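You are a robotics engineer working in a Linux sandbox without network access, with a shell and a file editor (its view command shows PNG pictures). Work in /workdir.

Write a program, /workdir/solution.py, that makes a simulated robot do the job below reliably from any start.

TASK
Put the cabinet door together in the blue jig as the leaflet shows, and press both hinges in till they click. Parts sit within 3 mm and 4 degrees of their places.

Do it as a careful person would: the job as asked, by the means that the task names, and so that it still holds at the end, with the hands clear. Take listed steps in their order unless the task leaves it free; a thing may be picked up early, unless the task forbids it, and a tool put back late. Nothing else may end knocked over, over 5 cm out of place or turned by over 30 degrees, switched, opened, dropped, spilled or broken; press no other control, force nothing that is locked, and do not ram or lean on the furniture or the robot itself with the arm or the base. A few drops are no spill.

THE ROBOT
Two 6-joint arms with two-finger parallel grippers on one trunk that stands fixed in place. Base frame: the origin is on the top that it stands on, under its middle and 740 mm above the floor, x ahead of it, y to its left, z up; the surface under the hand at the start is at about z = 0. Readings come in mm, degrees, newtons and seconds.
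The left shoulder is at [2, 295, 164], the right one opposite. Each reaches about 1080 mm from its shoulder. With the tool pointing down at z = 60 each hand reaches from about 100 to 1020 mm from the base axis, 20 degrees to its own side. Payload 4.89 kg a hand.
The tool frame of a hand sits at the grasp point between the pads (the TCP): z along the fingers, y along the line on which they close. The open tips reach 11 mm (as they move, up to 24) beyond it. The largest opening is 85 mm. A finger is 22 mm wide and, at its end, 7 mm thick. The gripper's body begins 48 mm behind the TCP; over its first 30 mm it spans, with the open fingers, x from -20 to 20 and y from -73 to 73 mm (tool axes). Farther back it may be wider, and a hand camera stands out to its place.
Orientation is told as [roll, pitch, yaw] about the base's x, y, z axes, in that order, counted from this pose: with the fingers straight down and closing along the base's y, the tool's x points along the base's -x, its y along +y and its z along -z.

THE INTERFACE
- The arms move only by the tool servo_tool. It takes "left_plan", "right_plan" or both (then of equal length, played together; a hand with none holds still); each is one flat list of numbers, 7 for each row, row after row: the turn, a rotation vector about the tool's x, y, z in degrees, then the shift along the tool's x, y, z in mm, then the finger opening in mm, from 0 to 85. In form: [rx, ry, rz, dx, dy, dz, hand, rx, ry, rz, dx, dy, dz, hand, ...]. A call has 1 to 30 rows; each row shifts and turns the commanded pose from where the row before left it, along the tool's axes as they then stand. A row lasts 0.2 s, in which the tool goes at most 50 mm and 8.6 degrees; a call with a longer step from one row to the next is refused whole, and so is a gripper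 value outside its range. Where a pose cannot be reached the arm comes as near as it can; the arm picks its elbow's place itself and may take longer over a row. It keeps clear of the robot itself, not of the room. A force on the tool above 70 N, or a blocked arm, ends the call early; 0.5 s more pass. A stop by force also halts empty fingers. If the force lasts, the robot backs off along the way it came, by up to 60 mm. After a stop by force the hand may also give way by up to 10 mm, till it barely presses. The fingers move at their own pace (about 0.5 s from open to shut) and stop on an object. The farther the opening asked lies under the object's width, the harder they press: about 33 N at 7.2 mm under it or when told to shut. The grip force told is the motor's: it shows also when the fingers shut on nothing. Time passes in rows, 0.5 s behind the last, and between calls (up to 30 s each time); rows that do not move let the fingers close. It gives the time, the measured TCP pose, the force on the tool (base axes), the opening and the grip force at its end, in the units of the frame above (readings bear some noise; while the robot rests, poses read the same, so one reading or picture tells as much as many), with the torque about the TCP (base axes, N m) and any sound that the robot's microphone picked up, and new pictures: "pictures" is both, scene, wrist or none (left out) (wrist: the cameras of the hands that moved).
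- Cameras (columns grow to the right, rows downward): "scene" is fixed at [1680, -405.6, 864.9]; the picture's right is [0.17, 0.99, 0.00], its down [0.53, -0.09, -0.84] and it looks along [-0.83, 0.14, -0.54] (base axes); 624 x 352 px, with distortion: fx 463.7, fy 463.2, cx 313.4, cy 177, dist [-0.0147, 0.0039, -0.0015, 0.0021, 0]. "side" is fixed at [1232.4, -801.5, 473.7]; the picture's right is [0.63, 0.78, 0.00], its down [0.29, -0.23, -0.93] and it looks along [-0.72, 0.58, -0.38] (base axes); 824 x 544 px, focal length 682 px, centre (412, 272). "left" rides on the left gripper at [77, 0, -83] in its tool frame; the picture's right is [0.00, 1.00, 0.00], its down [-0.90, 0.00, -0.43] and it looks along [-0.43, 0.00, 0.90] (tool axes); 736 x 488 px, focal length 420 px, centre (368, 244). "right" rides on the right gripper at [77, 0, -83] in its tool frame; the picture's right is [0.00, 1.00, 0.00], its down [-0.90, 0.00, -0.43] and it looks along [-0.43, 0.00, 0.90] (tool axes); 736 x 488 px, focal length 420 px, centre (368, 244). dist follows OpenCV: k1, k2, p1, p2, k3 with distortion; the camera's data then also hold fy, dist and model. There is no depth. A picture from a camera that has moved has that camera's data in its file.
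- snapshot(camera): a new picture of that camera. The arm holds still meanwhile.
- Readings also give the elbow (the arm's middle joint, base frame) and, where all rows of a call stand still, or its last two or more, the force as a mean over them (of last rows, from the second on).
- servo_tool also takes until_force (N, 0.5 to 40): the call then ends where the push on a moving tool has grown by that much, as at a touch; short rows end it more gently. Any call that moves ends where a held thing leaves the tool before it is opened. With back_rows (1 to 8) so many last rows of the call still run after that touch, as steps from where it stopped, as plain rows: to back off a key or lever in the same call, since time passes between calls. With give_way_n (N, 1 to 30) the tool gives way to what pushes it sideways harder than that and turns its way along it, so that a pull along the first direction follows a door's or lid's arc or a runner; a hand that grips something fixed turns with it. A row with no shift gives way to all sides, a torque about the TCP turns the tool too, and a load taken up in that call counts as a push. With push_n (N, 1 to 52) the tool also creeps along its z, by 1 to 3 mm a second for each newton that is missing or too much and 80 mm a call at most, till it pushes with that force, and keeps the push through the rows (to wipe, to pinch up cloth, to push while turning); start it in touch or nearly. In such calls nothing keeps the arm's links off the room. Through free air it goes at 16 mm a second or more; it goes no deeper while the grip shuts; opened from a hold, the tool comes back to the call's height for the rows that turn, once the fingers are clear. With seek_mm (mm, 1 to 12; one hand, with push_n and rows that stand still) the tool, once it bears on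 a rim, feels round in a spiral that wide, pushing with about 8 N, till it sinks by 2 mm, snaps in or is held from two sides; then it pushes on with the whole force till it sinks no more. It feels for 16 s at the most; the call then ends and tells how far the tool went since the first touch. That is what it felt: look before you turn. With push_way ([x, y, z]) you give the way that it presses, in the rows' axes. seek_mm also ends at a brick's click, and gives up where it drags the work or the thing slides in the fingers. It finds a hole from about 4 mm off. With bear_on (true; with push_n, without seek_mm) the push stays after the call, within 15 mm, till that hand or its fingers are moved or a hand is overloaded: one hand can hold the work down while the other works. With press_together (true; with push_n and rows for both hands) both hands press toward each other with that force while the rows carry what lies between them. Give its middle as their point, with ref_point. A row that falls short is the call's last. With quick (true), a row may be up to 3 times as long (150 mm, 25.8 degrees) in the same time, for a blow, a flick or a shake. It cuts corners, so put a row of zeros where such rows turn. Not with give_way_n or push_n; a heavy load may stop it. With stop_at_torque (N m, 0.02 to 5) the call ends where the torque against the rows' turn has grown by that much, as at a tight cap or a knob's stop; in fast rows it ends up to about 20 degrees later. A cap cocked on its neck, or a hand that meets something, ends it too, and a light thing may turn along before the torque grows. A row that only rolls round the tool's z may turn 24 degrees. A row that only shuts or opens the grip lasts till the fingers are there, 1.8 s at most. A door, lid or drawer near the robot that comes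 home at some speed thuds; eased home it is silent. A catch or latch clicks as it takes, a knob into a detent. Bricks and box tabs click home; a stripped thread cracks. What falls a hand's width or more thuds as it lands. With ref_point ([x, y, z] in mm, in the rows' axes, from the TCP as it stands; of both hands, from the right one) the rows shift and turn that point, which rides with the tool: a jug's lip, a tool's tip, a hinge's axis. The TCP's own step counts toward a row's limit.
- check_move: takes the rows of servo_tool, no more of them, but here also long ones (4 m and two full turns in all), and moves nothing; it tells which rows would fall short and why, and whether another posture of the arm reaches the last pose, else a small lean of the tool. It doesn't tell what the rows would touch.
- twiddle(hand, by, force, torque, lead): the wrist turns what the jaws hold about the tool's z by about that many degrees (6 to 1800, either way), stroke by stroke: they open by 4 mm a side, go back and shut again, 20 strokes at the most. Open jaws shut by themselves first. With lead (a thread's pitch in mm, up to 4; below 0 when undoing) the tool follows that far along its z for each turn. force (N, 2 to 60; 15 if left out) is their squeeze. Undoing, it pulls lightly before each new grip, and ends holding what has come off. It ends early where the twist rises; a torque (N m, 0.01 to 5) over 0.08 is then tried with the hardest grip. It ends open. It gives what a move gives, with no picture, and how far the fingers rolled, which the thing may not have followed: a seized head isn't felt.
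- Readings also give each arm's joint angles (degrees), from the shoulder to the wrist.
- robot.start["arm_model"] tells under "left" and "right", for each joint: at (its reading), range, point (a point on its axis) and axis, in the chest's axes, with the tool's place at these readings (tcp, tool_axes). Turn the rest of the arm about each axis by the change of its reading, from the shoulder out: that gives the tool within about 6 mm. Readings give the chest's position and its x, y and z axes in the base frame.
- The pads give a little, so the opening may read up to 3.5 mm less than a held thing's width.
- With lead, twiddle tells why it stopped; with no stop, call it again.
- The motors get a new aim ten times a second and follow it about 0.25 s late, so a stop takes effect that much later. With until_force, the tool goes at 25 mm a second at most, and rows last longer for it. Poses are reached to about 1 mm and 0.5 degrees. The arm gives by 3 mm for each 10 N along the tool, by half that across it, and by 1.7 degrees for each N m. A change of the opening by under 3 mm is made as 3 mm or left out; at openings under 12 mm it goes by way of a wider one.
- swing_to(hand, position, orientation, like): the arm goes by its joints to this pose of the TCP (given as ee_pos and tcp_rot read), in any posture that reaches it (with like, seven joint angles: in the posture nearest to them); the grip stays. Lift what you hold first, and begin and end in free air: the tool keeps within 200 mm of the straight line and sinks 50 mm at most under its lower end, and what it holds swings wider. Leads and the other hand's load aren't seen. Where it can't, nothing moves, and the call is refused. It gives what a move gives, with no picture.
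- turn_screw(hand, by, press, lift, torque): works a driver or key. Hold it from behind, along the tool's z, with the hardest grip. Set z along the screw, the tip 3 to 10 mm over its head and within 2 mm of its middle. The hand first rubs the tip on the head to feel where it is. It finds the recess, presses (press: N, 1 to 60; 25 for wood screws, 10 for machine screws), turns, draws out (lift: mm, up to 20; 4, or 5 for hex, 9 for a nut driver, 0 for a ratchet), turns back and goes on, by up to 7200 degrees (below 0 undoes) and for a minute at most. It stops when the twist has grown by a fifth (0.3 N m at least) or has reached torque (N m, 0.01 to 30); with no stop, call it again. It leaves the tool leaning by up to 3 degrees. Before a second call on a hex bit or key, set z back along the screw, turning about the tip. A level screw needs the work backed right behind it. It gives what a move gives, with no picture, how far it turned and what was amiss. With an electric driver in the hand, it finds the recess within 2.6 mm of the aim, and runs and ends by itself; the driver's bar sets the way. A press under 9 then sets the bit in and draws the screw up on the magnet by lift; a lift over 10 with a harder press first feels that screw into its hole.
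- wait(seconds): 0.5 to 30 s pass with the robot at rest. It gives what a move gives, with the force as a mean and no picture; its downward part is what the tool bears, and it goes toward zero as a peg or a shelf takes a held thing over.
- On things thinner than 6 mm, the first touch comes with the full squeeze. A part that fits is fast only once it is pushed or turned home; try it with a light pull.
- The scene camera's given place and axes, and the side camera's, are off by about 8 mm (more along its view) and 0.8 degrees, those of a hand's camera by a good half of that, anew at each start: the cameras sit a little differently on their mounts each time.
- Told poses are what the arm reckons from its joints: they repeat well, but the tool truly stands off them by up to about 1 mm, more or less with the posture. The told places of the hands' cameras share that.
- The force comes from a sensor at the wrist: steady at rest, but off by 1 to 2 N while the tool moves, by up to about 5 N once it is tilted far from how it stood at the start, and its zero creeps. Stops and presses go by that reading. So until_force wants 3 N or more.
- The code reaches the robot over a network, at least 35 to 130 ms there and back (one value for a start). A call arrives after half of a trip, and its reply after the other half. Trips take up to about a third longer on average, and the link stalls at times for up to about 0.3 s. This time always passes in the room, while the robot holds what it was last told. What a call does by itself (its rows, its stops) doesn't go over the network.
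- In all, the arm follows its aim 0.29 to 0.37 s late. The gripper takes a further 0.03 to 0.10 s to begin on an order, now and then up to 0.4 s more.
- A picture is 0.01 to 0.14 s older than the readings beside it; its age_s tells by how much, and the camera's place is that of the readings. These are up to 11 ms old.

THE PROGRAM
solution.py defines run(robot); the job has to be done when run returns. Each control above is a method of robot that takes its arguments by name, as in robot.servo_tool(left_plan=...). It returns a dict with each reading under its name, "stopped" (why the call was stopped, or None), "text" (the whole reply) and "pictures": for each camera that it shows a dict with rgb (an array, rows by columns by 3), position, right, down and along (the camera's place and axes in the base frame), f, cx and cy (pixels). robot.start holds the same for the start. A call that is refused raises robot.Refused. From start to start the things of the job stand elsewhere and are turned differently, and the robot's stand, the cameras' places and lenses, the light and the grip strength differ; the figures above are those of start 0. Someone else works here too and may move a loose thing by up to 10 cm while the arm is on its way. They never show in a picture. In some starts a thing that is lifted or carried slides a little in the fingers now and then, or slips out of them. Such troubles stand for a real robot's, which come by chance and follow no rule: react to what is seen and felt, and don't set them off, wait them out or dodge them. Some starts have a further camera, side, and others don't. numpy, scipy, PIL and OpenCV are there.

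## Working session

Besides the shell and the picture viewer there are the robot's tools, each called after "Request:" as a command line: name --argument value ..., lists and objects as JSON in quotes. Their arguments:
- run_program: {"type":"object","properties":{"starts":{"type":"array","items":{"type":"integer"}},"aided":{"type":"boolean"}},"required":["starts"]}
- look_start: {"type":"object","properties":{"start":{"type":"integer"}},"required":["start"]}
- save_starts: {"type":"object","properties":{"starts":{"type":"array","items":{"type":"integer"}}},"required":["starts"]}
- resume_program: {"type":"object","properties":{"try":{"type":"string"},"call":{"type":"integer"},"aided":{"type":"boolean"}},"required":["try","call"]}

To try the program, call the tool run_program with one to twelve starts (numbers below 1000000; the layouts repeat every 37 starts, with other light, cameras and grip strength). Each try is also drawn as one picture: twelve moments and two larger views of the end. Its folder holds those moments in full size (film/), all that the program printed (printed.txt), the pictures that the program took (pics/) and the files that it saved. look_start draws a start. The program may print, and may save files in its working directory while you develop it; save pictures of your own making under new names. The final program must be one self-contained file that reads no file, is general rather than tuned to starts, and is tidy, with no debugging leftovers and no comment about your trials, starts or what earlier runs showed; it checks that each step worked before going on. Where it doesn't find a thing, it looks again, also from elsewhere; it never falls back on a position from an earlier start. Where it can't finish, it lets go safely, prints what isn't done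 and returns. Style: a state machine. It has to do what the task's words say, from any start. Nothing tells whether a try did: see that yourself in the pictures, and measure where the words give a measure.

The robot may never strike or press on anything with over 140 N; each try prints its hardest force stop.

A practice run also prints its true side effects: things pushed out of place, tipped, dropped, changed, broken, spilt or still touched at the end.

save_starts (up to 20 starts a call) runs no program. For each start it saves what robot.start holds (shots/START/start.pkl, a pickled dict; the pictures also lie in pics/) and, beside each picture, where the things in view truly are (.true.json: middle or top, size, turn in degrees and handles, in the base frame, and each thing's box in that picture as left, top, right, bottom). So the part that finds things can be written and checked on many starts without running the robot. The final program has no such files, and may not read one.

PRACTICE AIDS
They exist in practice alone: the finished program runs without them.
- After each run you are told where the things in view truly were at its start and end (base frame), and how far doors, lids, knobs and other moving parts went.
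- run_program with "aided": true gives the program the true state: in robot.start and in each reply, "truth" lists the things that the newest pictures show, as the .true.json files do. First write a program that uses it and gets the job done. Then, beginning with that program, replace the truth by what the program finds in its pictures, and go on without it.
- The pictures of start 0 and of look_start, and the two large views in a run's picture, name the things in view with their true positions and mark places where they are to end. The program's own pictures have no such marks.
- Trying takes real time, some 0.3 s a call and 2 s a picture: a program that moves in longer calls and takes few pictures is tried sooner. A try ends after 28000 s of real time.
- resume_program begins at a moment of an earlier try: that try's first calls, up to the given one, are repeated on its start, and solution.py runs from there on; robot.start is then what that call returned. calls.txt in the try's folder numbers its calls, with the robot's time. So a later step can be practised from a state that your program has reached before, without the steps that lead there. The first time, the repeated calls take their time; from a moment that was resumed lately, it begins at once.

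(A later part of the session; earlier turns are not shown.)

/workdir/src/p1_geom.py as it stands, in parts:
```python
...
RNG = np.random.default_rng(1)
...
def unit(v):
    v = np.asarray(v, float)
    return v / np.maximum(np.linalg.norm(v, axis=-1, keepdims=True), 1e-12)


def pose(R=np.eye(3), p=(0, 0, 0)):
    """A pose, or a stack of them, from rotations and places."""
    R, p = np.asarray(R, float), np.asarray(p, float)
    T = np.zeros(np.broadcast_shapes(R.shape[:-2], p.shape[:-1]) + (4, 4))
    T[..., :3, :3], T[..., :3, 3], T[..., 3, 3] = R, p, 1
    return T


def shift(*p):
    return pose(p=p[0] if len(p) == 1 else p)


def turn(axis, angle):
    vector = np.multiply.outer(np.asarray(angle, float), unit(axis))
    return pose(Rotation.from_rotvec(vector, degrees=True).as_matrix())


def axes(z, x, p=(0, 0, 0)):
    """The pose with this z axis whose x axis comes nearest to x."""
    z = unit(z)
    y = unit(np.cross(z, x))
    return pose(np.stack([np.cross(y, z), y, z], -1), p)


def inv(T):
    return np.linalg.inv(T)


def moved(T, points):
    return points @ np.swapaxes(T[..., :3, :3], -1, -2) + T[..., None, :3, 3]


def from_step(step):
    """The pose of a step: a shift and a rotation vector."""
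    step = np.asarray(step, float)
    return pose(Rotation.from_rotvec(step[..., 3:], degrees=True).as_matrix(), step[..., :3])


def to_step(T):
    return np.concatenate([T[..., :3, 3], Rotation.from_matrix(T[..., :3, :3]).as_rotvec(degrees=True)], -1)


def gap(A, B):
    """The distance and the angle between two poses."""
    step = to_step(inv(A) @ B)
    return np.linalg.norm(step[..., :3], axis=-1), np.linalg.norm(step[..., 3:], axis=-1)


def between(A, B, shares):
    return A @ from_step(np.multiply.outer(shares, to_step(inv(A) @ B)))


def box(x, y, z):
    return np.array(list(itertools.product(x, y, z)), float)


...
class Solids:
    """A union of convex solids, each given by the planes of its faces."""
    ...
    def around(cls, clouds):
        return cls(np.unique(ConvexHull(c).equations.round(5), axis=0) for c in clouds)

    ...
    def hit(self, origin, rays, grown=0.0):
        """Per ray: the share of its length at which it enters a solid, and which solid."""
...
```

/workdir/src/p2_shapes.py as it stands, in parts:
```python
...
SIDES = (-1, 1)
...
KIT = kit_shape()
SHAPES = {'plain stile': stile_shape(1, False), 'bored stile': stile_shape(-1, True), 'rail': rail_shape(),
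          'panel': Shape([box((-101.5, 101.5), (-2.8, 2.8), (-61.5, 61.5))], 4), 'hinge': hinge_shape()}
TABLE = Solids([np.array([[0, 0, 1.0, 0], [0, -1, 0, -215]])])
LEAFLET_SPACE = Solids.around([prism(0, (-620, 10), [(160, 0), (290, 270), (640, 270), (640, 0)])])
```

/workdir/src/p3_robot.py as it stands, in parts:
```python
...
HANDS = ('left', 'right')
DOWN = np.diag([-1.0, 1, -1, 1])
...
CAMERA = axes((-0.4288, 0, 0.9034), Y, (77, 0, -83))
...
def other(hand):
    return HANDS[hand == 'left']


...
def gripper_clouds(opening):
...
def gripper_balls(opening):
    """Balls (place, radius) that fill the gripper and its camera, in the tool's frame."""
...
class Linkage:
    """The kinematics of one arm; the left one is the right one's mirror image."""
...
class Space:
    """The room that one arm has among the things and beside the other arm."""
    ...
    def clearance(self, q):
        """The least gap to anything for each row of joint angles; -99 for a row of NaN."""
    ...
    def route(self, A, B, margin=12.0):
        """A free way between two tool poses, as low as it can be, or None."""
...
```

Request:
run_program --starts '[21]' --aided true

```text
start 21: the program ran to its end; ended at 38 s after 32 calls; force stops 1, the hardest at 70 N; side effects: none; picture: runs/006_start21/film.png
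truly, at the start (base frame, mm): plain stile middle [575.0, -146.0, 41.0], turned 135.0 degrees; tenoned rail middle [771.0, -382.0, 22.0], turned -134.0 degrees; tenoned rail middle [879.0, -405.0, 22.0], turned 141.0 degrees; door panel middle [297.0, -7.0, 74.0], turned 135.0 degrees; bored stile middle [622.0, -99.0, 41.0], turned -45.0 degrees; press-in hinge middle [347.0, 42.0, 29.0], turned 151.0 degrees; press-in hinge middle [318.0, 162.0, 24.0], turned -55.0 degrees; door leaflet middle [571.0, -630.0, 133.0], turned 139.0 degrees; door kit board middle [534.0, -187.0, 17.0], turned 135.0 degrees; door jig middle [484.0, -237.0, 119.0], turned 135.0 degrees
truly, at the end (base frame, mm): plain stile middle [575.0, -146.0, 41.0], turned 135.0 degrees; tenoned rail middle [771.0, -382.0, 22.0], turned -134.0 degrees; tenoned rail middle [879.0, -405.0, 22.0], turned 141.0 degrees; door panel middle [297.0, -7.0, 74.0], turned 135.0 degrees; bored stile middle [622.0, -99.0, 41.0], turned -45.0 degrees; press-in hinge middle [347.0, 42.0, 29.0], turned 151.0 degrees; press-in hinge middle [318.0, 162.0, 24.0], turned -55.0 degrees; door jig middle [484.0, -237.0, 119.0], turned 135.0 degrees; door kit board middle [534.0, -187.0, 17.0], turned 135.0 degrees; door leaflet middle [571.0, -630.0, 133.0], turned 139.0 degrees; carton leaflet middle [295.0, -688.0, 133.0], turned -45.0 degrees
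1, -0.2] None 19.3
8 [0, 0, 0, 0, 0, 40.2375, 0] {} -> [403.6, -404.6, 50.1] [0.1, 0.2, 0.0] [0.1, -0.1, 0.4] None 21.6
20 [0, 0, 0, 0, 0, 2, 0] {'until_force': 4} -> [403.6, -404.7, 24.0] [0.1, 0.1, 0.0] [0.3, -0.3, 1.3] stopped in row 16 (right hand): the force on the tool changed by as much as was asked; the commanded pose now lies on the row's line, as far along as the tool got 25.3
time_s: 25.3
left_ee_pos: [560.0, 34.5, 303.6]
left_tcp_rot: [0.0, 0.0, 0.0]
left_ft_force: [-0.4, 0.4, 0.1]
left_ft_torque: [-0.04, -0.07, 0.01]
left_opening: 85.3
left_gripper_force: 0.1
left_joint angles: [25.4, 17.2, 0.0, 76.4, 93.6, 90.0, 25.4]
left_elbow: [171.0, 360.1, 570.0]
right_ee_pos: [4
dict_keys(['stopped', 'text', 'time_s', 'left_ee_pos', 'left_tcp_rot', 'left_ft_force', 'left_ft_torque', 'left_opening', 'left_gripper_force', 'left_joint angles', 'left_elbow', 'right_ee_pos', 'right_tcp_rot', 'right_ft_force', 'right_ft_torque', 'right_opening', 'right_gripper_force', 'right_joint angles', 'right_elbow', "right joints allow a turn about the tool's z of", 'chest position', 'chest axes', 'stopped in row 16 (right hand)', 'truth', 'pictures'])
3 [0, 0, 0, 0, 0, 0, 0] {} -> [403.6, -404.7, 24.0] [0.1, 0.1, 0.0] [-0.1, 0.0, 0.7] None 26.6
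3 [0, 0, 0, 0, 0, 1, 0] {} -> [403.6, -404.7, 23.9] [0.1, 0.1, 0.0] [-2.3, 0.7, 9.6] None 27.8
3 [0, 0, 0, 0, 0, 0, 0] {} -> [403.6, -404.7, 23.9] [0.1, 0.1, 0.0] [-2.8, 0.6, 9.5] None 29.1
3 [0, 0, 0, 0, 0, -1, 0] {} -> [403.7, -404.7, 24.0] [0.1, 0.1, 0.0] [0.4, 0.1, 0.6] None 30.3
8 [0, 0, 0, 0, 0, 0, 0] {'push_n': 20} -> [403.7, -404.7, 23.9] [0.1, 0.1, 0.0] [-4.7, 1.3, 18.6] None 32.6
time_s: 32.6
left_ee_pos: [560.0, 34.5, 303.8]
left_tcp_rot: [0.0, 0.0, 0.0]
left_ft_force: [-0.4, 0.3, 0.2]
left_mean force: [-0.31, 0.21, 0.1]
left_ft_torque: [-0.02, -0.06, 0.0]
left_opening: 85.3
left_gripper_force: 0.0
left_joint angles: [25.4, 17.2, 0.0, 76.4, 93.6, 90.0, 25.4]
left_elbow: [17
3 [0, 0, 0, 0, 0, 0, 0] {} -> [403.7, -404.7, 23.9] [0.1, 0.1, 0.0] [-5.1, 1.1, 18.6] None 33.8
4 [0, 0, 0, 0, 0, -5, 0] {} -> [403.2, -404.7, 37.6] [0.1, 0.1, 0.0] [0.2, -0.1, -0.3] None 35.3
8 [0, 0, 0, 0, 0, 5, 0] {'until_force': 6} -> [404.0, -404.7, 24.1] [0.1, 0.1, 0.0] [0.2, 0.0, 0.6] stopped in row 5 (right hand): the force on the tool passed its limit at 70 N (the readings are from after the stop); the commanded pose is now the measured one 36.7
4 [0, 0, 0, 0, 0, -5, 0] {} -> [403.5, -404.3, 43.5] [0.1, 0.0, 0.0] [0.1, 0.2, -0.8] None 38.2
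```

```bash
cd /workdir; cat runs/006*/printed.txt | cut -c1-700
```

```text
1 [0, 0, 0, 0, 0, 0, 85] {} -> [564.0, -405.1, 371.7] [0.0, 0.1, 0.0] [-0.2, 0.1, 0.2] None 0.9
1 [0, 0, 0, 0, 0.3, 0, 85] {} -> [564.0, -405.1, 371.7] [0.0, 0.1, 0.0] [0.2, -0.1, -0.1] None 1.8
1 [0, 0, 0, 0, 0.3, 0, 85] {} -> [564.0, -405.1, 371.7] [0.0, 0.1, 0.0] [0.1, -0.1, 0.0] None 2.6
1 [0, 0, 0, 0, 0.3, 0, 85] {} -> [564.4, -404.3, 371.7] [0.0, 0.1, 0.0] [-0.1, -0.3, -0.1] None 3.5
1 [0, 0, 0, 0, -0.3, 0, 85] {} -> [564.4, -404.4, 371.7] [0.0, 0.1, 0.0] [-0.2, -0.1, -0.1] None 4.3
1 [0, 0, 0, 0, -0.3, 0, 85] {} -> [564.1, -405.2, 371.4] [0.0, 0.1, 0.0] [0.5, -0.2, -0.4] None 5.2
1 [0, 0, 0, 0, -0.3, 0, 85] {} -> [564.1, -405.2, 371.5] [0.0, 0.1, 0.0] [0.4, 0.1, -0.2] None 6.0
1 [0, 0, 0, 0, 0, 0, 85] {} -> [564.1, -405.2, 371.4] [0.0, 0.1, 0.0] [-0.1, 0.2, 0.0] None 6.8
1 [0, 0, 0, 1, 0, 0, 85] {} -> [563.0, -405.0, 371.5] [0.0, 0.1, 0.0] [0.1, -0.3, 0.2] None 7.7
1 [0, 0, 0, -1, 0, 0, 85] {} -> [564.2, -405.4, 371.6] [0.0, 0.1, 0.0] [0.3, 0.2, -0.5] None 8.5
1 [0, 0, 0, 0, 0, 1, 85] {} -> [564.0, -405.2, 370.6] [0.0, 0.1, 0.0] [0.3, -0.2, 0.0] None 9.4
1 [0, 0, 0, 0, 0, -1, 85] {} -> [564.1, -405.0, 371.6] [0.0, 0.1, 0.0] [0.2, -0.7, -0.7] None 10.2
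1 [0.3, 0, 0, 0, 0, 0, 85] {} -> [564.1, -405.0, 371.5] [0.0, 0.1, 0.0] [0.2, -0.3, -0.3] None 11.1
1 [-0.3, 0, 0, 0, 0, 0, 85] {} -> [564.1, -405.0, 371.5] [0.0, 0.1, 0.0] [0.4, -0.2, -0.5] None 11.9
1 [0, 0, 0.3, 0, 0, 0, 85] {} -> [564.1, -405.0, 371.5] [0.0, 0.1, 0.0] [0.3, -0.4, -0.5] None 12.8
1 [0, 0, -0.3, 0, 0, 0, 85] {} -> [564.1, -405.0, 371.5] [0.0, 0.1, 0.0] [0.1, -0.3, -0.2] None 13.7
1 [0, 0, 0, 40, 0, 0, 85] {} -> [524.2, -404.7, 372.0] [0.1, -0.1, 0.0] [0.1, 0.1, 0.3] None 14.5
1 [0, 0, 0, 0, 0, 0, 85] {} -> [524.4, -404.6, 371.9] [0.0, 0.1, 0.0] [0.3, 0.2, 0.4] None 15.4
1 [0, 0, 0, -40, 0, 0, 85] {} -> [564.0, -404.9, 371.1] [0.0, 0.2, -0.1] [-0.6, 0.0, 0.4] None 16.2
1 [0, 0, 0, 0, 0, 0, 85] {} -> [563.9, -404.7, 371.9] [0.0, 0.1, 0.0] [-0.6, 0.0, 0.4] None 17.1
8 [0, 0, 0, 20, 0, 0, 0] {} -> [403.7, -404.8, 371.9] [0.1, 0.0, 0.0] [0.1, 0.1, -0.2] None 19.3
8 [0, 0, 0, 0, 0, 40.2375, 0] {} -> [403.6, -404.6, 50.1] [0.1, 0.2, 0.0] [0.1, -0.1, 0.4] None 21.6
20 [0, 0, 0, 0, 0, 2, 0] {'until_force': 4} -> [403.6, -404.7, 24.0] [0.1, 0.1, 0.0] [0.3, -0.3, 1.3] stopped in row 16 (right hand): the force on the tool changed by as much as was asked; the commanded pose now lies on the row's line, as far along as the tool got 25.3
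time_s: 25.3
left_ee_pos: [560.0, 34.5, 303.6]
left_tcp_rot: [0.0, 0.0, 0.0]
left_ft_force: [-0.4, 0.4, 0.1]
left_ft_torque: [-0.04, -0.07, 0.01]
left_opening: 85.3
left_gripper_force: 0.1
left_joint angles: [25.4, 17.2, 0.0, 76.4, 93.6, 90.0, 25.4]
left_elbow: [171.0, 360.1, 570.0]
right_ee_pos: [4
dict_keys(['stopped', 'text', 'time_s', 'left_ee_pos', 'left_tcp_rot', 'left_ft_force', 'left_ft_torque', 'left_opening', 'left_gripper_force', 'left_joint angles', 'left_elbow', 'right_ee_pos', 'right_tcp_rot', 'right_ft_force', 'right_ft_torque', 'right_opening', 'right_gripper_force', 'right_joint angles', 'right_elbow', "right joints allow a turn about the tool's z of", 'chest position', 'chest axes', 'stopped in row 16 (right hand)', 'truth', 'pictures'])
3 [0, 0, 0, 0, 0, 0, 0] {} -> [403.6, -404.7, 24.0] [0.1, 0.1, 0.0] [-0.1, 0.0, 0.7] None 26.6
3 [0, 0, 0, 0, 0, 1, 0] {} -> [403.6, -404.7, 23.9] [0.1, 0.1, 0.0] [-2.3, 0.7, 9.6] None 27.8
3 [0, 0, 0, 0, 0, 0, 0] {} -> [403.6, -404.7, 23.9] [0.1, 0.1, 0.0] [-2.8, 0.6, 9.5] None 29.1
3 [0, 0, 0, 0, 0, -1, 0] {} -> [403.7, -404.7, 24.0] [0.1, 0.1, 0.0] [0.4, 0.1, 0.6] None 30.3
8 [0, 0, 0, 0, 0, 0, 0] {'push_n': 20} -> [403.7, -404.7, 23.9] [0.1, 0.1, 0.0] [-4.7, 1.3, 18.6] None 32.6
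time_s: 32.6
left_ee_pos: [560.0, 34.5, 303.8]
left_tcp_rot: [0.0, 0.0, 0.0]
left_ft_force: [-0.4, 0.3, 0.2]
left_mean force: [-0.31, 0.21, 0.1]
left_ft_torque: [-0.02, -0.06, 0.0]
left_opening: 85.3
left_gripper_force: 0.0
left_joint angles: [25.4, 17.2, 0.0, 76.4, 93.6, 90.0, 25.4]
left_elbow: [17
3 [0, 0, 0, 0, 0, 0, 0] {} -> [403.7, -404.7, 23.9] [0.1, 0.1, 0.0] [-5.1, 1.1, 18.6] None 33.8
4 [0, 0, 0, 0, 0, -5, 0] {} -> [403.2, -404.7, 37.6] [0.1, 0.1, 0.0] [0.2, -0.1, -0.3] None 35.3
8 [0, 0, 0, 0, 0, 5, 0] {'until_force': 6} -> [404.0, -404.7, 24.1] [0.1, 0.1, 0.0] [0.2, 0.0, 0.6] stopped in row 5 (right hand): the force on the tool passed its limit at 70 N (the readings are from after the stop); the commanded pose is now the measured one 36.7
4 [0, 0, 0, 0, 0, -5, 0] {} -> [403.5, -404.3, 43.5] [0.1, 0.0, 0.0] [0.1, 0.2, -0.8] None 38.2
```

```bash
cd /workdir; cat > src/p4_vision.py <<'E'


# ---------------------------------------------------------------- seeing

class Thing:
    """A shape at a pose.  slack is how far a fit may move it: mm and degrees on its own axes."""

    def __init__(self, kind, T=None, slack=None):
        self.kind, self.pose, self.slack = kind, T, slack
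        self.shape = KIT if kind == 'kit' else SHAPES[kind]
        self.support = self.seen = 0.0

    @property
    def solids(self):
        return self.shape.solids.at(self.pose)


def solids_of(things, base=None):
    return Solids((base.faces if base else []) + [f for thing in things for f in thing.solids.faces])


class Sight:
    """A camera's place and lens, and what of the robot stands in its way."""

    def __init__(self, T, lens, size, fingers=None, balls=None):
        self.pose, self.lens, self.size = T, np.array(lens, float), np.array(size)
        self.fingers, self.balls = fingers, balls

    def local(self, points):
        return (points - self.pose[:3, 3]) @ self.pose[:3, :3]

    def pixels(self, points):
        p = self.local(points)
        return p[..., :2] / np.maximum(p[..., 2:], 1) * self.lens[0] + self.lens[1:]

    def rays(self, pixels):
        return np.c_[(pixels - self.lens[1:]) / self.lens[0], np.ones(len(pixels))] @ self.pose[:3, :3].T

    def robot_hit(self, rays):
        """Per ray: the share of its length at which it meets the robot."""
        share = np.full(len(rays), np.inf)
        if self.fingers is not None:
            share = self.fingers.hit(np.zeros(3), rays @ self.pose[:3, :3], 1.2)[0]
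        if self.balls is not None:
            to, length = self.balls[:, :3] - self.pose[:3, 3], np.linalg.norm(rays, axis=1)
            along = (rays / length[:, None]).astype(np.float32) @ to.T.astype(np.float32)
            inside = along ** 2 - ((to ** 2).sum(1) - self.balls[:, 3] ** 2).astype(np.float32)
            enter = np.where((inside > 0) & (along > 0), along - np.sqrt(abs(inside)), np.inf)
            share = np.minimum(share, enter.min(1) / length)
        return share

    def shows(self, points, solids):
        uv = self.pixels(points)
        shown = ((uv > 5) & (uv < self.size - 6)).all(1) & (self.local(points)[:, 2] > 25)
        rays = points[shown] - self.pose[:3, 3]
        shown[shown] = (solids.hit(self.pose[:3, 3], rays, -0.12)[0] >= 1) & (self.robot_hit(rays) >= 1)
        return shown

    def edge_terms(self, thing, chosen):
        """For edge points: pixel, direction in the picture, and how the distance across the
        edge changes with a step of the thing and with a step of the camera."""
        points, R = thing.shape.edges[chosen], thing.pose[:3, :3]
        world = moved(thing.pose, points)
        uv, p = self.pixels(world), self.local(world)
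        along = (self.pixels(world + 0.1 * thing.shape.tangents[chosen] @ R.T) - uv) * p[:, 2:] / self.lens[0] * 10
        facing = np.clip(np.linalg.norm(along, axis=1) * 2 - 0.3, 0, 1)
        along = unit(along)
        across = np.c_[-along[:, 1], along[:, 0]]
        g = np.c_[across, -(across * p[:, :2]).sum(1) / p[:, 2]] * self.lens[0] / p[:, 2:]
        h = g @ self.pose[:3, :3].T @ R
        return uv, along, facing, np.c_[h, np.radians(np.cross(points, h))], -np.c_[g, np.radians(np.cross(p, g))]


class View(Sight):
    """A picture with its camera's pose."""

    def __init__(self, picture, camera, mount=np.eye(4), fingers=None, balls=None):
        rgb = np.ascontiguousarray(picture['rgb'][..., :3], np.uint8)
        f, cx, cy = picture['f'], picture['cx'] - 0.5, picture['cy'] - 0.5
        if picture.get('dist') is not None:
            lens = np.array([[f, 0, cx], [0, picture.get('fy', f), cy], [0, 0, 1.0]])
            plain = np.array([[f, 0, cx], [0, f, cy], [0, 0, 1.0]])
            rgb = cv2.undistort(rgb, lens, np.array(picture['dist'], float), None, plain)
        turned = Rotation.from_matrix(np.array([picture[k] for k in ('right', 'down', 'along')]).T)
        self.told, self.camera = pose(turned.as_matrix(), picture['position']), camera
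        super().__init__(self.told @ mount, (f, cx, cy), rgb.shape[1::-1], fingers, balls)
        self.wobble = np.zeros(6)
        self.image = cv2.GaussianBlur(rgb.astype(np.float32), (0, 0), 0.7)

    def tints(self):
        """Per pixel: log red over green, log blue over green, log green."""
        log = np.log(cv2.GaussianBlur(self.image, (0, 0), 0.9) + 4)
        return log[..., 0] - log[..., 1], log[..., 2] - log[..., 1], log[..., 1]

    def edge_offsets(self, uv, along, reach):
        """How far across each expected edge the picture's edge lies, and how clear it is."""
        across = np.c_[-along[:, 1], along[:, 0]]
        steps = np.arange(-reach - 1, reach + 1.01, 0.5)
        profile = 0
        for k in (-2, 0, 2):
            at = (uv[:, None] + steps[:, None] * across[:, None] + k * along[:, None]).astype(np.float32)
            profile = profile + cv2.remap(self.image, at[..., 0], at[..., 1], cv2.INTER_CUBIC,
                                          borderMode=cv2.BORDER_REPLICATE) / 3
        slope = np.linalg.norm(profile[:, 2:] - profile[:, :-2], axis=2)
        before, here, after, steps = slope[:, :-2], slope[:, 1:-1], slope[:, 2:], steps[2:-2]
        peaks = (here > before) & (here >= after) & (here > 3)
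        merit = peaks * np.sqrt(here) * np.exp(-0.5 * (steps / (0.6 * reach)) ** 2)
        best = (np.arange(len(uv)), merit.argmax(1))
        bend = np.minimum(before[best] - 2 * here[best] + after[best], -1e-6)
        offset = steps[best[1]] + np.clip(0.25 * (before[best] - after[best]) / bend, -0.5, 0.5)
        return offset, (merit[best] > 0) * np.minimum(here[best] / 14, 1)


WOBBLE = np.array([0.45] * 3 + [0.06] * 3)      # the arm's true pose about its told one
MOUNT_SLACK = np.array([4.0] * 3 + [0.5] * 3)


def align(views, things, reaches, mounts=None):
    """Moves the things that have slack till their edges lie on those in the pictures.

    The other things are landmarks.  With mounts, the cameras' seats on the hands are fitted too.
    Each thing is told the share of its visible edges that were found, and how many there are.
    """
    loose = [t for t in things if t.slack is not None]
    cameras = list(mounts or ())
    slack = np.concatenate([t.slack for t in loose] + [MOUNT_SLACK] * len(cameras) + [WOBBLE] * len(views))
    blocks = np.arange(len(slack)).reshape(-1, 6)
    origins = [t.pose for t in loose]
    seats = [view.pose @ inv(from_step(view.wobble)) for view in views]
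    state = np.concatenate([np.zeros(6 * len(loose))] + [to_step(mounts[c]) for c in cameras]
                           + [view.wobble for view in views])
    for turn_number, reach in enumerate(reaches):
        if turn_number in (0, len(reaches) // 2):
            solids = solids_of(things)
            shown = [[view.shows(moved(t.pose, t.shape.edges), solids) for t in things] for view in views]
        normal, pull = np.diag(slack ** -2.0), -state / slack ** 2
        found, visible = np.zeros((2, len(things)))
        for v, view in enumerate(views):
            for i, thing in enumerate(things):
                if shown[v][i].sum() < 3:
                    continue
                uv, along, facing, by_thing, by_camera = view.edge_terms(thing, shown[v][i])
                offset, clear = view.edge_offsets(uv, along, reach)
                weight = 0.15 * clear * facing / (1 + (offset / (0.3 * reach)) ** 2)
                terms = [(blocks[len(loose) + len(cameras) + v], by_camera)]
                if view.camera in cameras:
                    terms.append((blocks[len(loose) + cameras.index(view.camera)], by_camera))
                if thing in loose:
                    terms.append((blocks[loose.index(thing)], by_thing))
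                index, J = np.concatenate([t[0] for t in terms]), np.hstack([t[1] for t in terms])
                normal[np.ix_(index, index)] += J.T @ (J * weight[:, None])
                pull[index] += J.T @ (weight * offset)
                found[i] += (facing * np.minimum(2 * clear, 1) * (abs(offset) < 1.2)).sum()
                visible[i] += facing.sum()
        state = state + np.linalg.solve(normal, pull)
        steps = state.reshape(-1, 6)
        for thing, origin, step in zip(loose, origins, steps):
            thing.pose = origin @ from_step(step)
        for camera, step in zip(cameras, steps[len(loose):]):
            mounts[camera] = from_step(step)
        for view, seat, step in zip(views, seats, steps[len(loose) + len(cameras):]):
            view.wobble = step
            view.pose = (view.told @ mounts[view.camera] if view.camera in cameras else seat) @ from_step(step)
    for thing, good, count in zip(things, found, visible):
        thing.support, thing.seen = good / max(count, 1), count


def lookup(image, uv):
    """The image's values at pixels, and which pixels lie in it."""
    size = np.array(image.shape[1::-1])
    inside = ((uv > 0) & (uv < size - 1)).all(-1)
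    at = (np.clip(uv, 0, size - 1) + 0.5).astype(np.int32)
    return image[at[..., 1], at[..., 0]], inside


def climb(poses, merit, spreads, keep, tries=16):
    """Improves the best poses by random steps of shrinking spread; the best comes first."""
    for spread, count in zip(spreads, keep):
        poses = poses[np.argsort(-merit(poses, spread))[:count]]
        for _ in range(3):
            steps = RNG.normal(size=(len(poses), tries, 6)) * spread * (RNG.random((len(poses), tries, 6)) < 0.6)
            steps[:, 0] = 0
            near = poses[:, None] @ from_step(steps.reshape(-1, 6)).reshape(-1, tries, 4, 4)
            best = merit(near.reshape(-1, 4, 4), spread).reshape(-1, tries).argmax(1)
            poses = near[np.arange(len(poses)), best]
    return poses[np.argsort(-merit(poses, spreads[-1]))]


def spot_kit(views):
    """The kit's rough pose, from the green of the board and the blue of the jig; and how well it fits."""
    board = np.array([(x, y, 12) for x in np.linspace(-395, 395, 24) for y in np.linspace(-148, 148, 9)
                      if abs(x) > 185 or y < 0])
    rim = np.array([(x, y, 0) for x in np.linspace(-410, 410, 24) for y in (-182, 182)]
                   + [(x, y, 0) for x in (-432, 432) for y in np.linspace(-160, 160, 12)])
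    jig = np.array([(x, y, 24) for x in np.linspace(-165, 165, 10) for y in (18, 70, 122)]
                   + [(s * 155, 60, z) for s in SIDES for z in np.linspace(60, 215, 10)])
    maps = []
    for view in views:
        red, blue, _ = view.tints()
        is_blue = (blue - red > 0.35) & (blue > 0.08)
        maps.append((((red < -0.05) & (blue < -0.05)).astype(np.float32), is_blue.astype(np.float32)))

    def merit(poses, _=None):
        total = 0
        for points, colour, sign in ((board, 0, 1), (rim, 0, -1), (jig, 1, 1)):
            world = moved(poses, points)
            seen = [lookup(m[colour], view.pixels(world)) for view, m in zip(views, maps)]
            count = sum(inside.sum(1) for _, inside in seen)
            total = total + sign * sum((value * inside).sum(1) for value, inside in seen) / (count + len(points) / 4)
        return total

    grid = box(np.arange(200, 900, 50), np.arange(-600, 600, 50), (0,))
    poses = (shift(grid)[:, None] @ turn(Z, np.arange(0, 360, 15))).reshape(-1, 4, 4)
    flat = np.array([1, 1, 0, 0, 0, 0.25])
    best = climb(poses, merit, [25 * flat, 10 * flat, 3 * flat], [30, 8, 3])[:1]
    return best[0], merit(best)[0]
E
cat > src/p5_arm.py <<'E'


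# ---------------------------------------------------------------- moving

class Trouble(Exception):
    """A step did not work."""


class Arm:
    """One arm with its gripper and camera."""

    def __init__(self, cell, hand):
        self.cell, self.hand = cell, hand
        self.linkage = Linkage(hand, cell.robot.start)
        self.aim = self.tool            # the commanded pose
        self.asked = 85.0               # the commanded opening
        self.held, self.grasp = None, None
        self.stopped = None

    def reading(self, name):
        return np.array(self.cell.readings[f'{self.hand}_{name}'], float)

    @property
    def tool(self):
        turned = Rotation.from_euler('xyz', self.reading('tcp_rot'), degrees=True)
        return pose(turned.as_matrix(), self.reading('ee_pos')) @ DOWN

    @property
    def opening(self):
        return float(np.clip(self.reading('opening'), 0, 85))

    @property
    def force(self):
        return self.reading('ft_force')

    @property
    def joints(self):
        return np.delete(self.reading('joint angles'), 2)

    def balls(self):
        hand = gripper_balls(self.opening)
        return np.vstack([self.linkage.balls(self.joints)[0], np.c_[moved(self.tool, hand[:, :3]), hand[:, 3]]])

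    def play(self, poses, **options):
        """One call that leads the commanded pose through these poses, a row for each."""
        chain = np.concatenate([self.aim[None], poses])
        steps = to_step(inv(chain[:-1]) @ chain[1:])
        rows = np.c_[steps[:, 3:], steps[:, :3], np.full(len(steps), self.asked)]
        reply = self.cell.call('servo_tool', **{f'{self.hand}_plan': rows.ravel().tolist()}, **options)
        self.stopped = reply['stopped']
        self.aim = self.tool if self.stopped else poses[-1]
        if self.held:
            self.held.pose = self.tool @ self.grasp
        return not self.stopped

    def follow(self, way, pace, turn_pace, **options):
        """Goes through closely spaced poses, easing in and out; the paces are per row."""
        way = np.concatenate([self.aim[None], way])
        distance, angle = gap(way[:-1], way[1:])
        done = np.r_[0, np.cumsum(np.maximum(distance / pace, angle / turn_pace) + 1e-6)]
        legs = int(np.ceil(done[-1] / 25))
        length = done[-1] / legs
        count = int(np.ceil(length)) + (4 if pace > 5 else 0)
        speeds = np.minimum(np.minimum(np.arange(1, count + 1), np.arange(count, 0, -1)), 4 if pace > 5 else 1)
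        for leg in range(legs):
            marks = np.interp((leg + np.cumsum(speeds) / speeds.sum()) * length, done, np.arange(len(way)))
            before = np.minimum(marks.astype(int), len(way) - 2)
            poses = np.stack([between(way[i], way[i + 1], m - i) for i, m in zip(before, marks)])
            if not self.play(poses, **options):
                return False
        return True

    def slide(self, T, pace=10.0, **options):
        """Goes straight to a pose; tells whether it got there unstopped."""
        return self.follow(between(self.aim, T, np.linspace(0, 1, 9)[1:]), pace, min(pace / 2, 6), **options)

    def settle(self, T, within=0.9):
        """In free air: takes up what the measured pose is off by."""
        for _ in range(2):
            distance, angle = gap(self.tool, T)
            if distance < within and angle < 0.35:
                return
            self.aim = self.tool
            self.slide(T)

    def grip(self, opening):
        self.asked = float(np.clip(opening, 0, 85))
        self.play(np.stack([self.aim] * 4))

    def travel(self, T):
        """Goes to a pose by a free way."""
        way = self.cell.space(self).route(self.tool, T)
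        if way is None:
            raise Trouble(f'no free way for the {self.hand} arm')
        poses = self.linkage.tool(way)
        poses[:, :3, 3] += T[:3, 3] - poses[-1, :3, 3]
        if not self.follow(poses[1:], *((28, 6) if self.held else (42, 7.5))):
            raise Trouble(f'the {self.hand} arm was {self.stopped}')
        self.settle(T, 1.5)


class Cell:
    """The robot and what it knows of the things around it."""

    def __init__(self, robot):
        self.robot, self.readings = robot, robot.start
        self.arms = {hand: Arm(self, hand) for hand in HANDS}
        self.mounts = {hand: np.eye(4) for hand in HANDS}
        self.kit = Thing('kit')
        self.parts = []
        self.unknown = None             # the space of things that are not found yet

    def call(self, control, **arguments):
        try:
            self.readings = getattr(self.robot, control)(**arguments)
        except self.robot.Refused as refusal:
            raise Trouble(f'{control} was refused: {refusal}')
        return self.readings

    def things(self, without=()):
        return [self.kit] + [p for p in self.parts if p.pose is not None and p not in without]

    def space(self, arm, opening=None, without=(), load=None):
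        """The room for an arm, with what it holds or with the given points as its load."""
        fixed = (TABLE + LEAFLET_SPACE).at(self.kit.pose)
        if self.unknown:
            fixed = fixed + self.unknown
        if load is None and arm.held:
            load = moved(arm.grasp, np.vstack([arm.held.shape.corners[::2], arm.held.shape.skin[:50]]))
        solids = solids_of(self.things((arm.held, *without)), fixed)
        return Space(arm.linkage, solids, self.arms[other(arm.hand)].balls(),
                     arm.opening if opening is None else opening, load, self.kit.pose)

    def blockers(self, camera):
        """The camera's own fingers, in its frame, and balls for the rest of the robot."""
        balls = np.vstack([arm.balls() for arm in self.arms.values() if arm.hand != camera])
        if camera not in HANDS:
            return None, balls
        arm = self.arms[camera]
        fingers = Solids.around(gripper_clouds(arm.opening)).at(inv(CAMERA @ self.mounts[camera]))
        return fingers, np.vstack([balls, arm.balls()[:26]])

    def view(self, camera, picture=None):
        picture = picture or self.robot.snapshot(camera=camera)['pictures'][camera]
        return View(picture, camera, self.mounts.get(camera, np.eye(4)), *self.blockers(camera))

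    def look_from(self, arm, eye, target, down):
        """A picture from the free pose nearest to the wished one (kit frame); None if there is none."""
        spread = np.linspace(0, 1, 400)[:, None]
        eyes = np.add(eye, RNG.normal(size=(400, 3)) * spread * 70)
        downs = down + RNG.normal(size=(400, 3)) * spread * 0.5
        along = unit(target - eyes)
        tools = self.kit.pose @ axes(along, np.cross(downs, along), eyes) @ inv(CAMERA)
        for T in tools[self.space(arm).clearance(arm.linkage.joints(tools)) > 20][:4]:
            if self.space(arm).route(arm.tool, T) is not None:
                arm.travel(T)
                return self.view(arm.hand)
        return None
E
cat > dev/t2.py <<'E'
def run(robot):
    cell=Cell(robot)
    views=[cell.view(c,p) for c,p in robot.start['pictures'].items() if c!='side']
    cell.kit.pose,m=spot_kit(views)
    print('kit',to_step(cell.kit.pose).round(1),m)
    cell.unknown=Solids.around([box((-520,520),(-220,170),(0,150)),box((-200,200),(0,140),(0,250))]).at(cell.kit.pose)
    L,R=cell.arms['left'],cell.arms['right'];out=[]
    def look(a,*args):
        v=cell.look_from(a,*map(np.array,args))
        if v is None: print('no view',args);return
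        print(a.hand,args,moved(inv(cell.kit.pose),v.pose[None,:3,3]).round(),cell.readings['time_s'],a.joints)
        v.image=None;out.append(v)
    look(L,(420,-20,400),(280,20,0),X)
    look(L,(200,-200,400),(200,0,30),-Y)
    look(L,(300,-20,370),(310,-30,0),-Y)
    L.travel(cell.kit.pose@shift(450,-200,380)@axes(-Z,-X))
    look(R,(-60,-30,470),(-60,-20,0),-Y)
    look(R,(-260,-40,390),(-320,-70,0),-Y)
    look(R,(-280,-110,390),(-300,-40,0),-X)
    look(R,(60,-40,470),(30,0,0),X-Y)
    import pickle;pickle.dump((cell.kit.pose,[(v.camera,v.told,v.balls) for v in out]),open('survey.pkl','wb'))
E
cat > dev/b.sh <<'E'
cd /workdir; cat src/p1_geom.py src/p2_shapes.py src/p3_robot.py src/p4*.py src/p5_arm.py > dev/lib.py
cat dev/lib.py "$@" > solution.py
E
sh dev/b.sh dev/t2.py; cat > dev/fake.py <<'E'
import sys,pickle,time;sys.path.insert(0,'/workdir')
import numpy as np
np.set_printoptions(precision=2,suppress=True,linewidth=170)
from lay import things
def truthT(t,S):
    return S.shift(t['centre'])@S.turn(S.Z,t['yaw'])
class Fake:
    """kinematic stand-in for the robot: no pictures"""
    class Refused(Exception):pass
    def __init__(s,n,S):
        s.S=S;s.start=pickle.load(open(f'/workdir/shots/{n}/start.pkl','rb'));s.r=dict(s.start);s.L={h:S.Linkage(h,s.start) for h in S.HANDS}
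        s.T={h:S.pose(S.Rotation.from_euler('xyz',s.r[h+'_tcp_rot'],degrees=True).as_matrix(),s.r[h+'_ee_pos'])@S.DOWN for h in S.HANDS}
    def servo_tool(s,**kw):
        S=s.S;s.r=dict(s.r)
        for h in S.HANDS:
            if h+'_plan' in kw:
                rows=np.reshape(kw[h+'_plan'],(-1,7));assert len(rows)<=30
                for r in rows:
                    assert np.linalg.norm(r[:3])<8.6 and np.linalg.norm(r[3:6])<50,r
                    s.T[h]=s.T[h]@S.from_step(np.r_[r[3:6],r[:3]])
                s.r['time_s']+=len(rows)*.2+.6;s.r[h+'_opening']=rows[-1,6]
                s.r[h+'_ee_pos']=s.T[h][:3,3];s.r[h+'_tcp_rot']=S.Rotation.from_matrix((s.T[h]@S.DOWN)[:3,:3]).as_euler('xyz',degrees=True)
                s.r[h+'_joint angles']=np.insert(s.L[h].joints(s.T[h])[0],2,0)
        return s.r
    def snapshot(s,camera):
        p=dict(s.start['pictures'][camera])
        if camera in s.T:
            C=s.T[camera]@s.S.CAMERA;p.update(position=C[:3,3],right=C[:3,0],down=C[:3,1],along=C[:3,2])
        return {'pictures':{camera:p}}
E
cd /workdir; python3 - <<'E'
import sys;sys.path.insert(0,'dev')
from fake import *
import solution as S
for n in (0,11):
    t=time.time();S.run(Fake(n,S));print(time.time()-t)
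for n in range(27):
    c=S.Cell(Fake(n,S));t=time.time()
    T,m=S.spot_kit([c.view(k,p) for k,p in c.robot.start['pictures'].items() if k!='side'])
    b=[t for t in things(n) if t['name']=='door kit board'] or [dict(centre=[534,-187,17],yaw=135)]
    print(n,S.to_step(S.inv(truthT(b[0],S))@T)[[0,1,5]],round(m,2),round(time.time()-t,1),end=' | ')
E
rm -f survey.pkl
```

```text
kit [ 511.1 -211.8    0.     0.     0.   135. ] 1.3330202612110447
left ((420, -20, 400), (280, 20, 0), array([1., 0., 0.])) [[420. -21. 398.]] 5.2 [ 30.94 -46.51 146.61 143.2   74.79 171.45]
left ((200, -200, 400), (200, 0, 30), array([-0., -1., -0.])) [[ 200. -200.  400.]] 9.0 [ 8.95 19.07 81.36 61.62 49.31 39.02]
left ((300, -20, 370), (310, -30, 0), array([-0., -1., -0.])) [[300. -20. 370.]] 11.2 [ 25.11  -4.17 106.86  92.69  68.19  68.46]
right ((-60, -30, 470), (-60, -20, 0), array([-0., -1., -0.])) [[-60. -30. 470.]] 18.0 [ 13.58  25.99  53.54  56.38 103.49 -28.61]
right ((-260, -40, 390), (-320, -70, 0), array([-0., -1., -0.])) [[-260.  -40.  390.]] 20.6 [  1.75  37.04  49.47  76.4  110.44 -39.75]
right ((-280, -110, 390), (-300, -40, 0), array([-1., -0., -0.])) [[-273. -102.  385.]] 24.6 [-9.09 53.94 17.08 48.94 83.77 38.77]
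right ((60, -40, 470), (30, 0, 0), array([ 1., -1.,  0.])) [[ 60. -40. 470.]] 29.8 [ 31.65  15.2   71.4   68.15 115.89 -54.28]
3.8069961071014404
kit [ 611.8 -246.9    0.     0.     0.   134.9] 1.349768787710408
left ((420, -20, 400), (280, 20, 0), array([1., 0., 0.])) [[420. -20. 400.]] 5.2 [ 27.57 -26.25 139.35 155.53  73.77 171.1 ]
left ((200, -200, 400), (200, 0, 30), array([-0., -1., -0.])) [[ 200. -200.  400.]] 9.2 [10.49 34.62 58.39 55.19 48.42 40.52]
left ((300, -20, 370), (310, -30, 0), array([-0., -1., -0.])) [[300. -20. 370.]] 11.399999999999999 [23.93  9.75 92.09 91.35 68.41 67.11]
right ((-60, -30, 470), (-60, -20, 0), array([-0., -1., -0.])) [[-60. -30. 470.]] 18.2 [  9.13  42.12  27.56  47.55 105.16 -32.74]
right ((-260, -40, 390), (-320, -70, 0), array([-0., -1., -0.])) [[-252.  -42.  384.]] 20.8 [  0.05  58.15  13.02  63.23 112.63 -43.95]
right ((-280, -110, 390), (-300, -40, 0), array([-1., -0., -0.])) [[-202.  -98.  367.]] 25.0 [-7.71 55.93 15.19 60.7  86.94 48.87]
right ((60, -40, 470), (30, 0, 0), array([ 1., -1.,  0.])) [[ 60. -40. 470.]] 30.4 [ 24.45  23.1   61.56  69.66 117.93 -61.9 ]
3.1399641036987305
0 [ -0.56 -16.13   0.  ] 1.33 1.3 | 1 [ 0.13 -8.41  0.19] 1.29 1.2 | 2 [ 52.72 -19.46   0.2 ] 1.14 1.1 | 3 [-5.45 -6.27  0.54] 1.31 1.2 | 4 [-9.18 15.63  1.25] 1.27 1.2 | 5 [-9.18 10.05  0.2 ] 1.42 1.2 | 6 [ 2.    5.31 -0.14] 1.29 1.3 | 7 [2.15 1.43 0.88] 1.44 1.1 | 8 [-4.44  4.45 -0.31] 1.47 0.9 | 9 [ 0.34 10.91  1.25] 1.36 0.9 | 10 [-6.09 11.29  1.69] 1.33 0.8 | 11 [ -1.76 -11.62  -0.2 ] 1.35 0.8 | 12 [10.48 13.59  0.36] 1.31 0.8 | 13 [  6.22 -16.14  -0.11] 1.18 0.8 | 14 [1.53 1.52 0.55] 1.43 0.8 | 15 [12.36 -4.68  0.  ] 1.24 0.8 | 16 [ 4.27 -6.38  0.58] 1.35 0.8 | 17 [ 0.73 -9.11 -2.77] 1.15 0.8 | 18 [ 2.44 -2.21 -1.71] 1.33 0.9 | 19 [ 1.8  -2.12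 -0.03] 1.25 1.1 | 20 [-6.17  5.2  -0.65] 1.47 0.9 | 21 [-0.85 -0.56 -0.29] 1.19 0.8 | 22 [0.67 4.04 0.07] 1.29 0.9 | 23 [-2.17  6.42  1.06] 1.35 0.8 | 24 [-8.6  -0.98  0.37] 1.43 0.8 | 25 [-8.23  3.36  0.73] 1.33 1.0 | 26 [30.65  7.93  0.2 ] 1.27 0.9 | 
```

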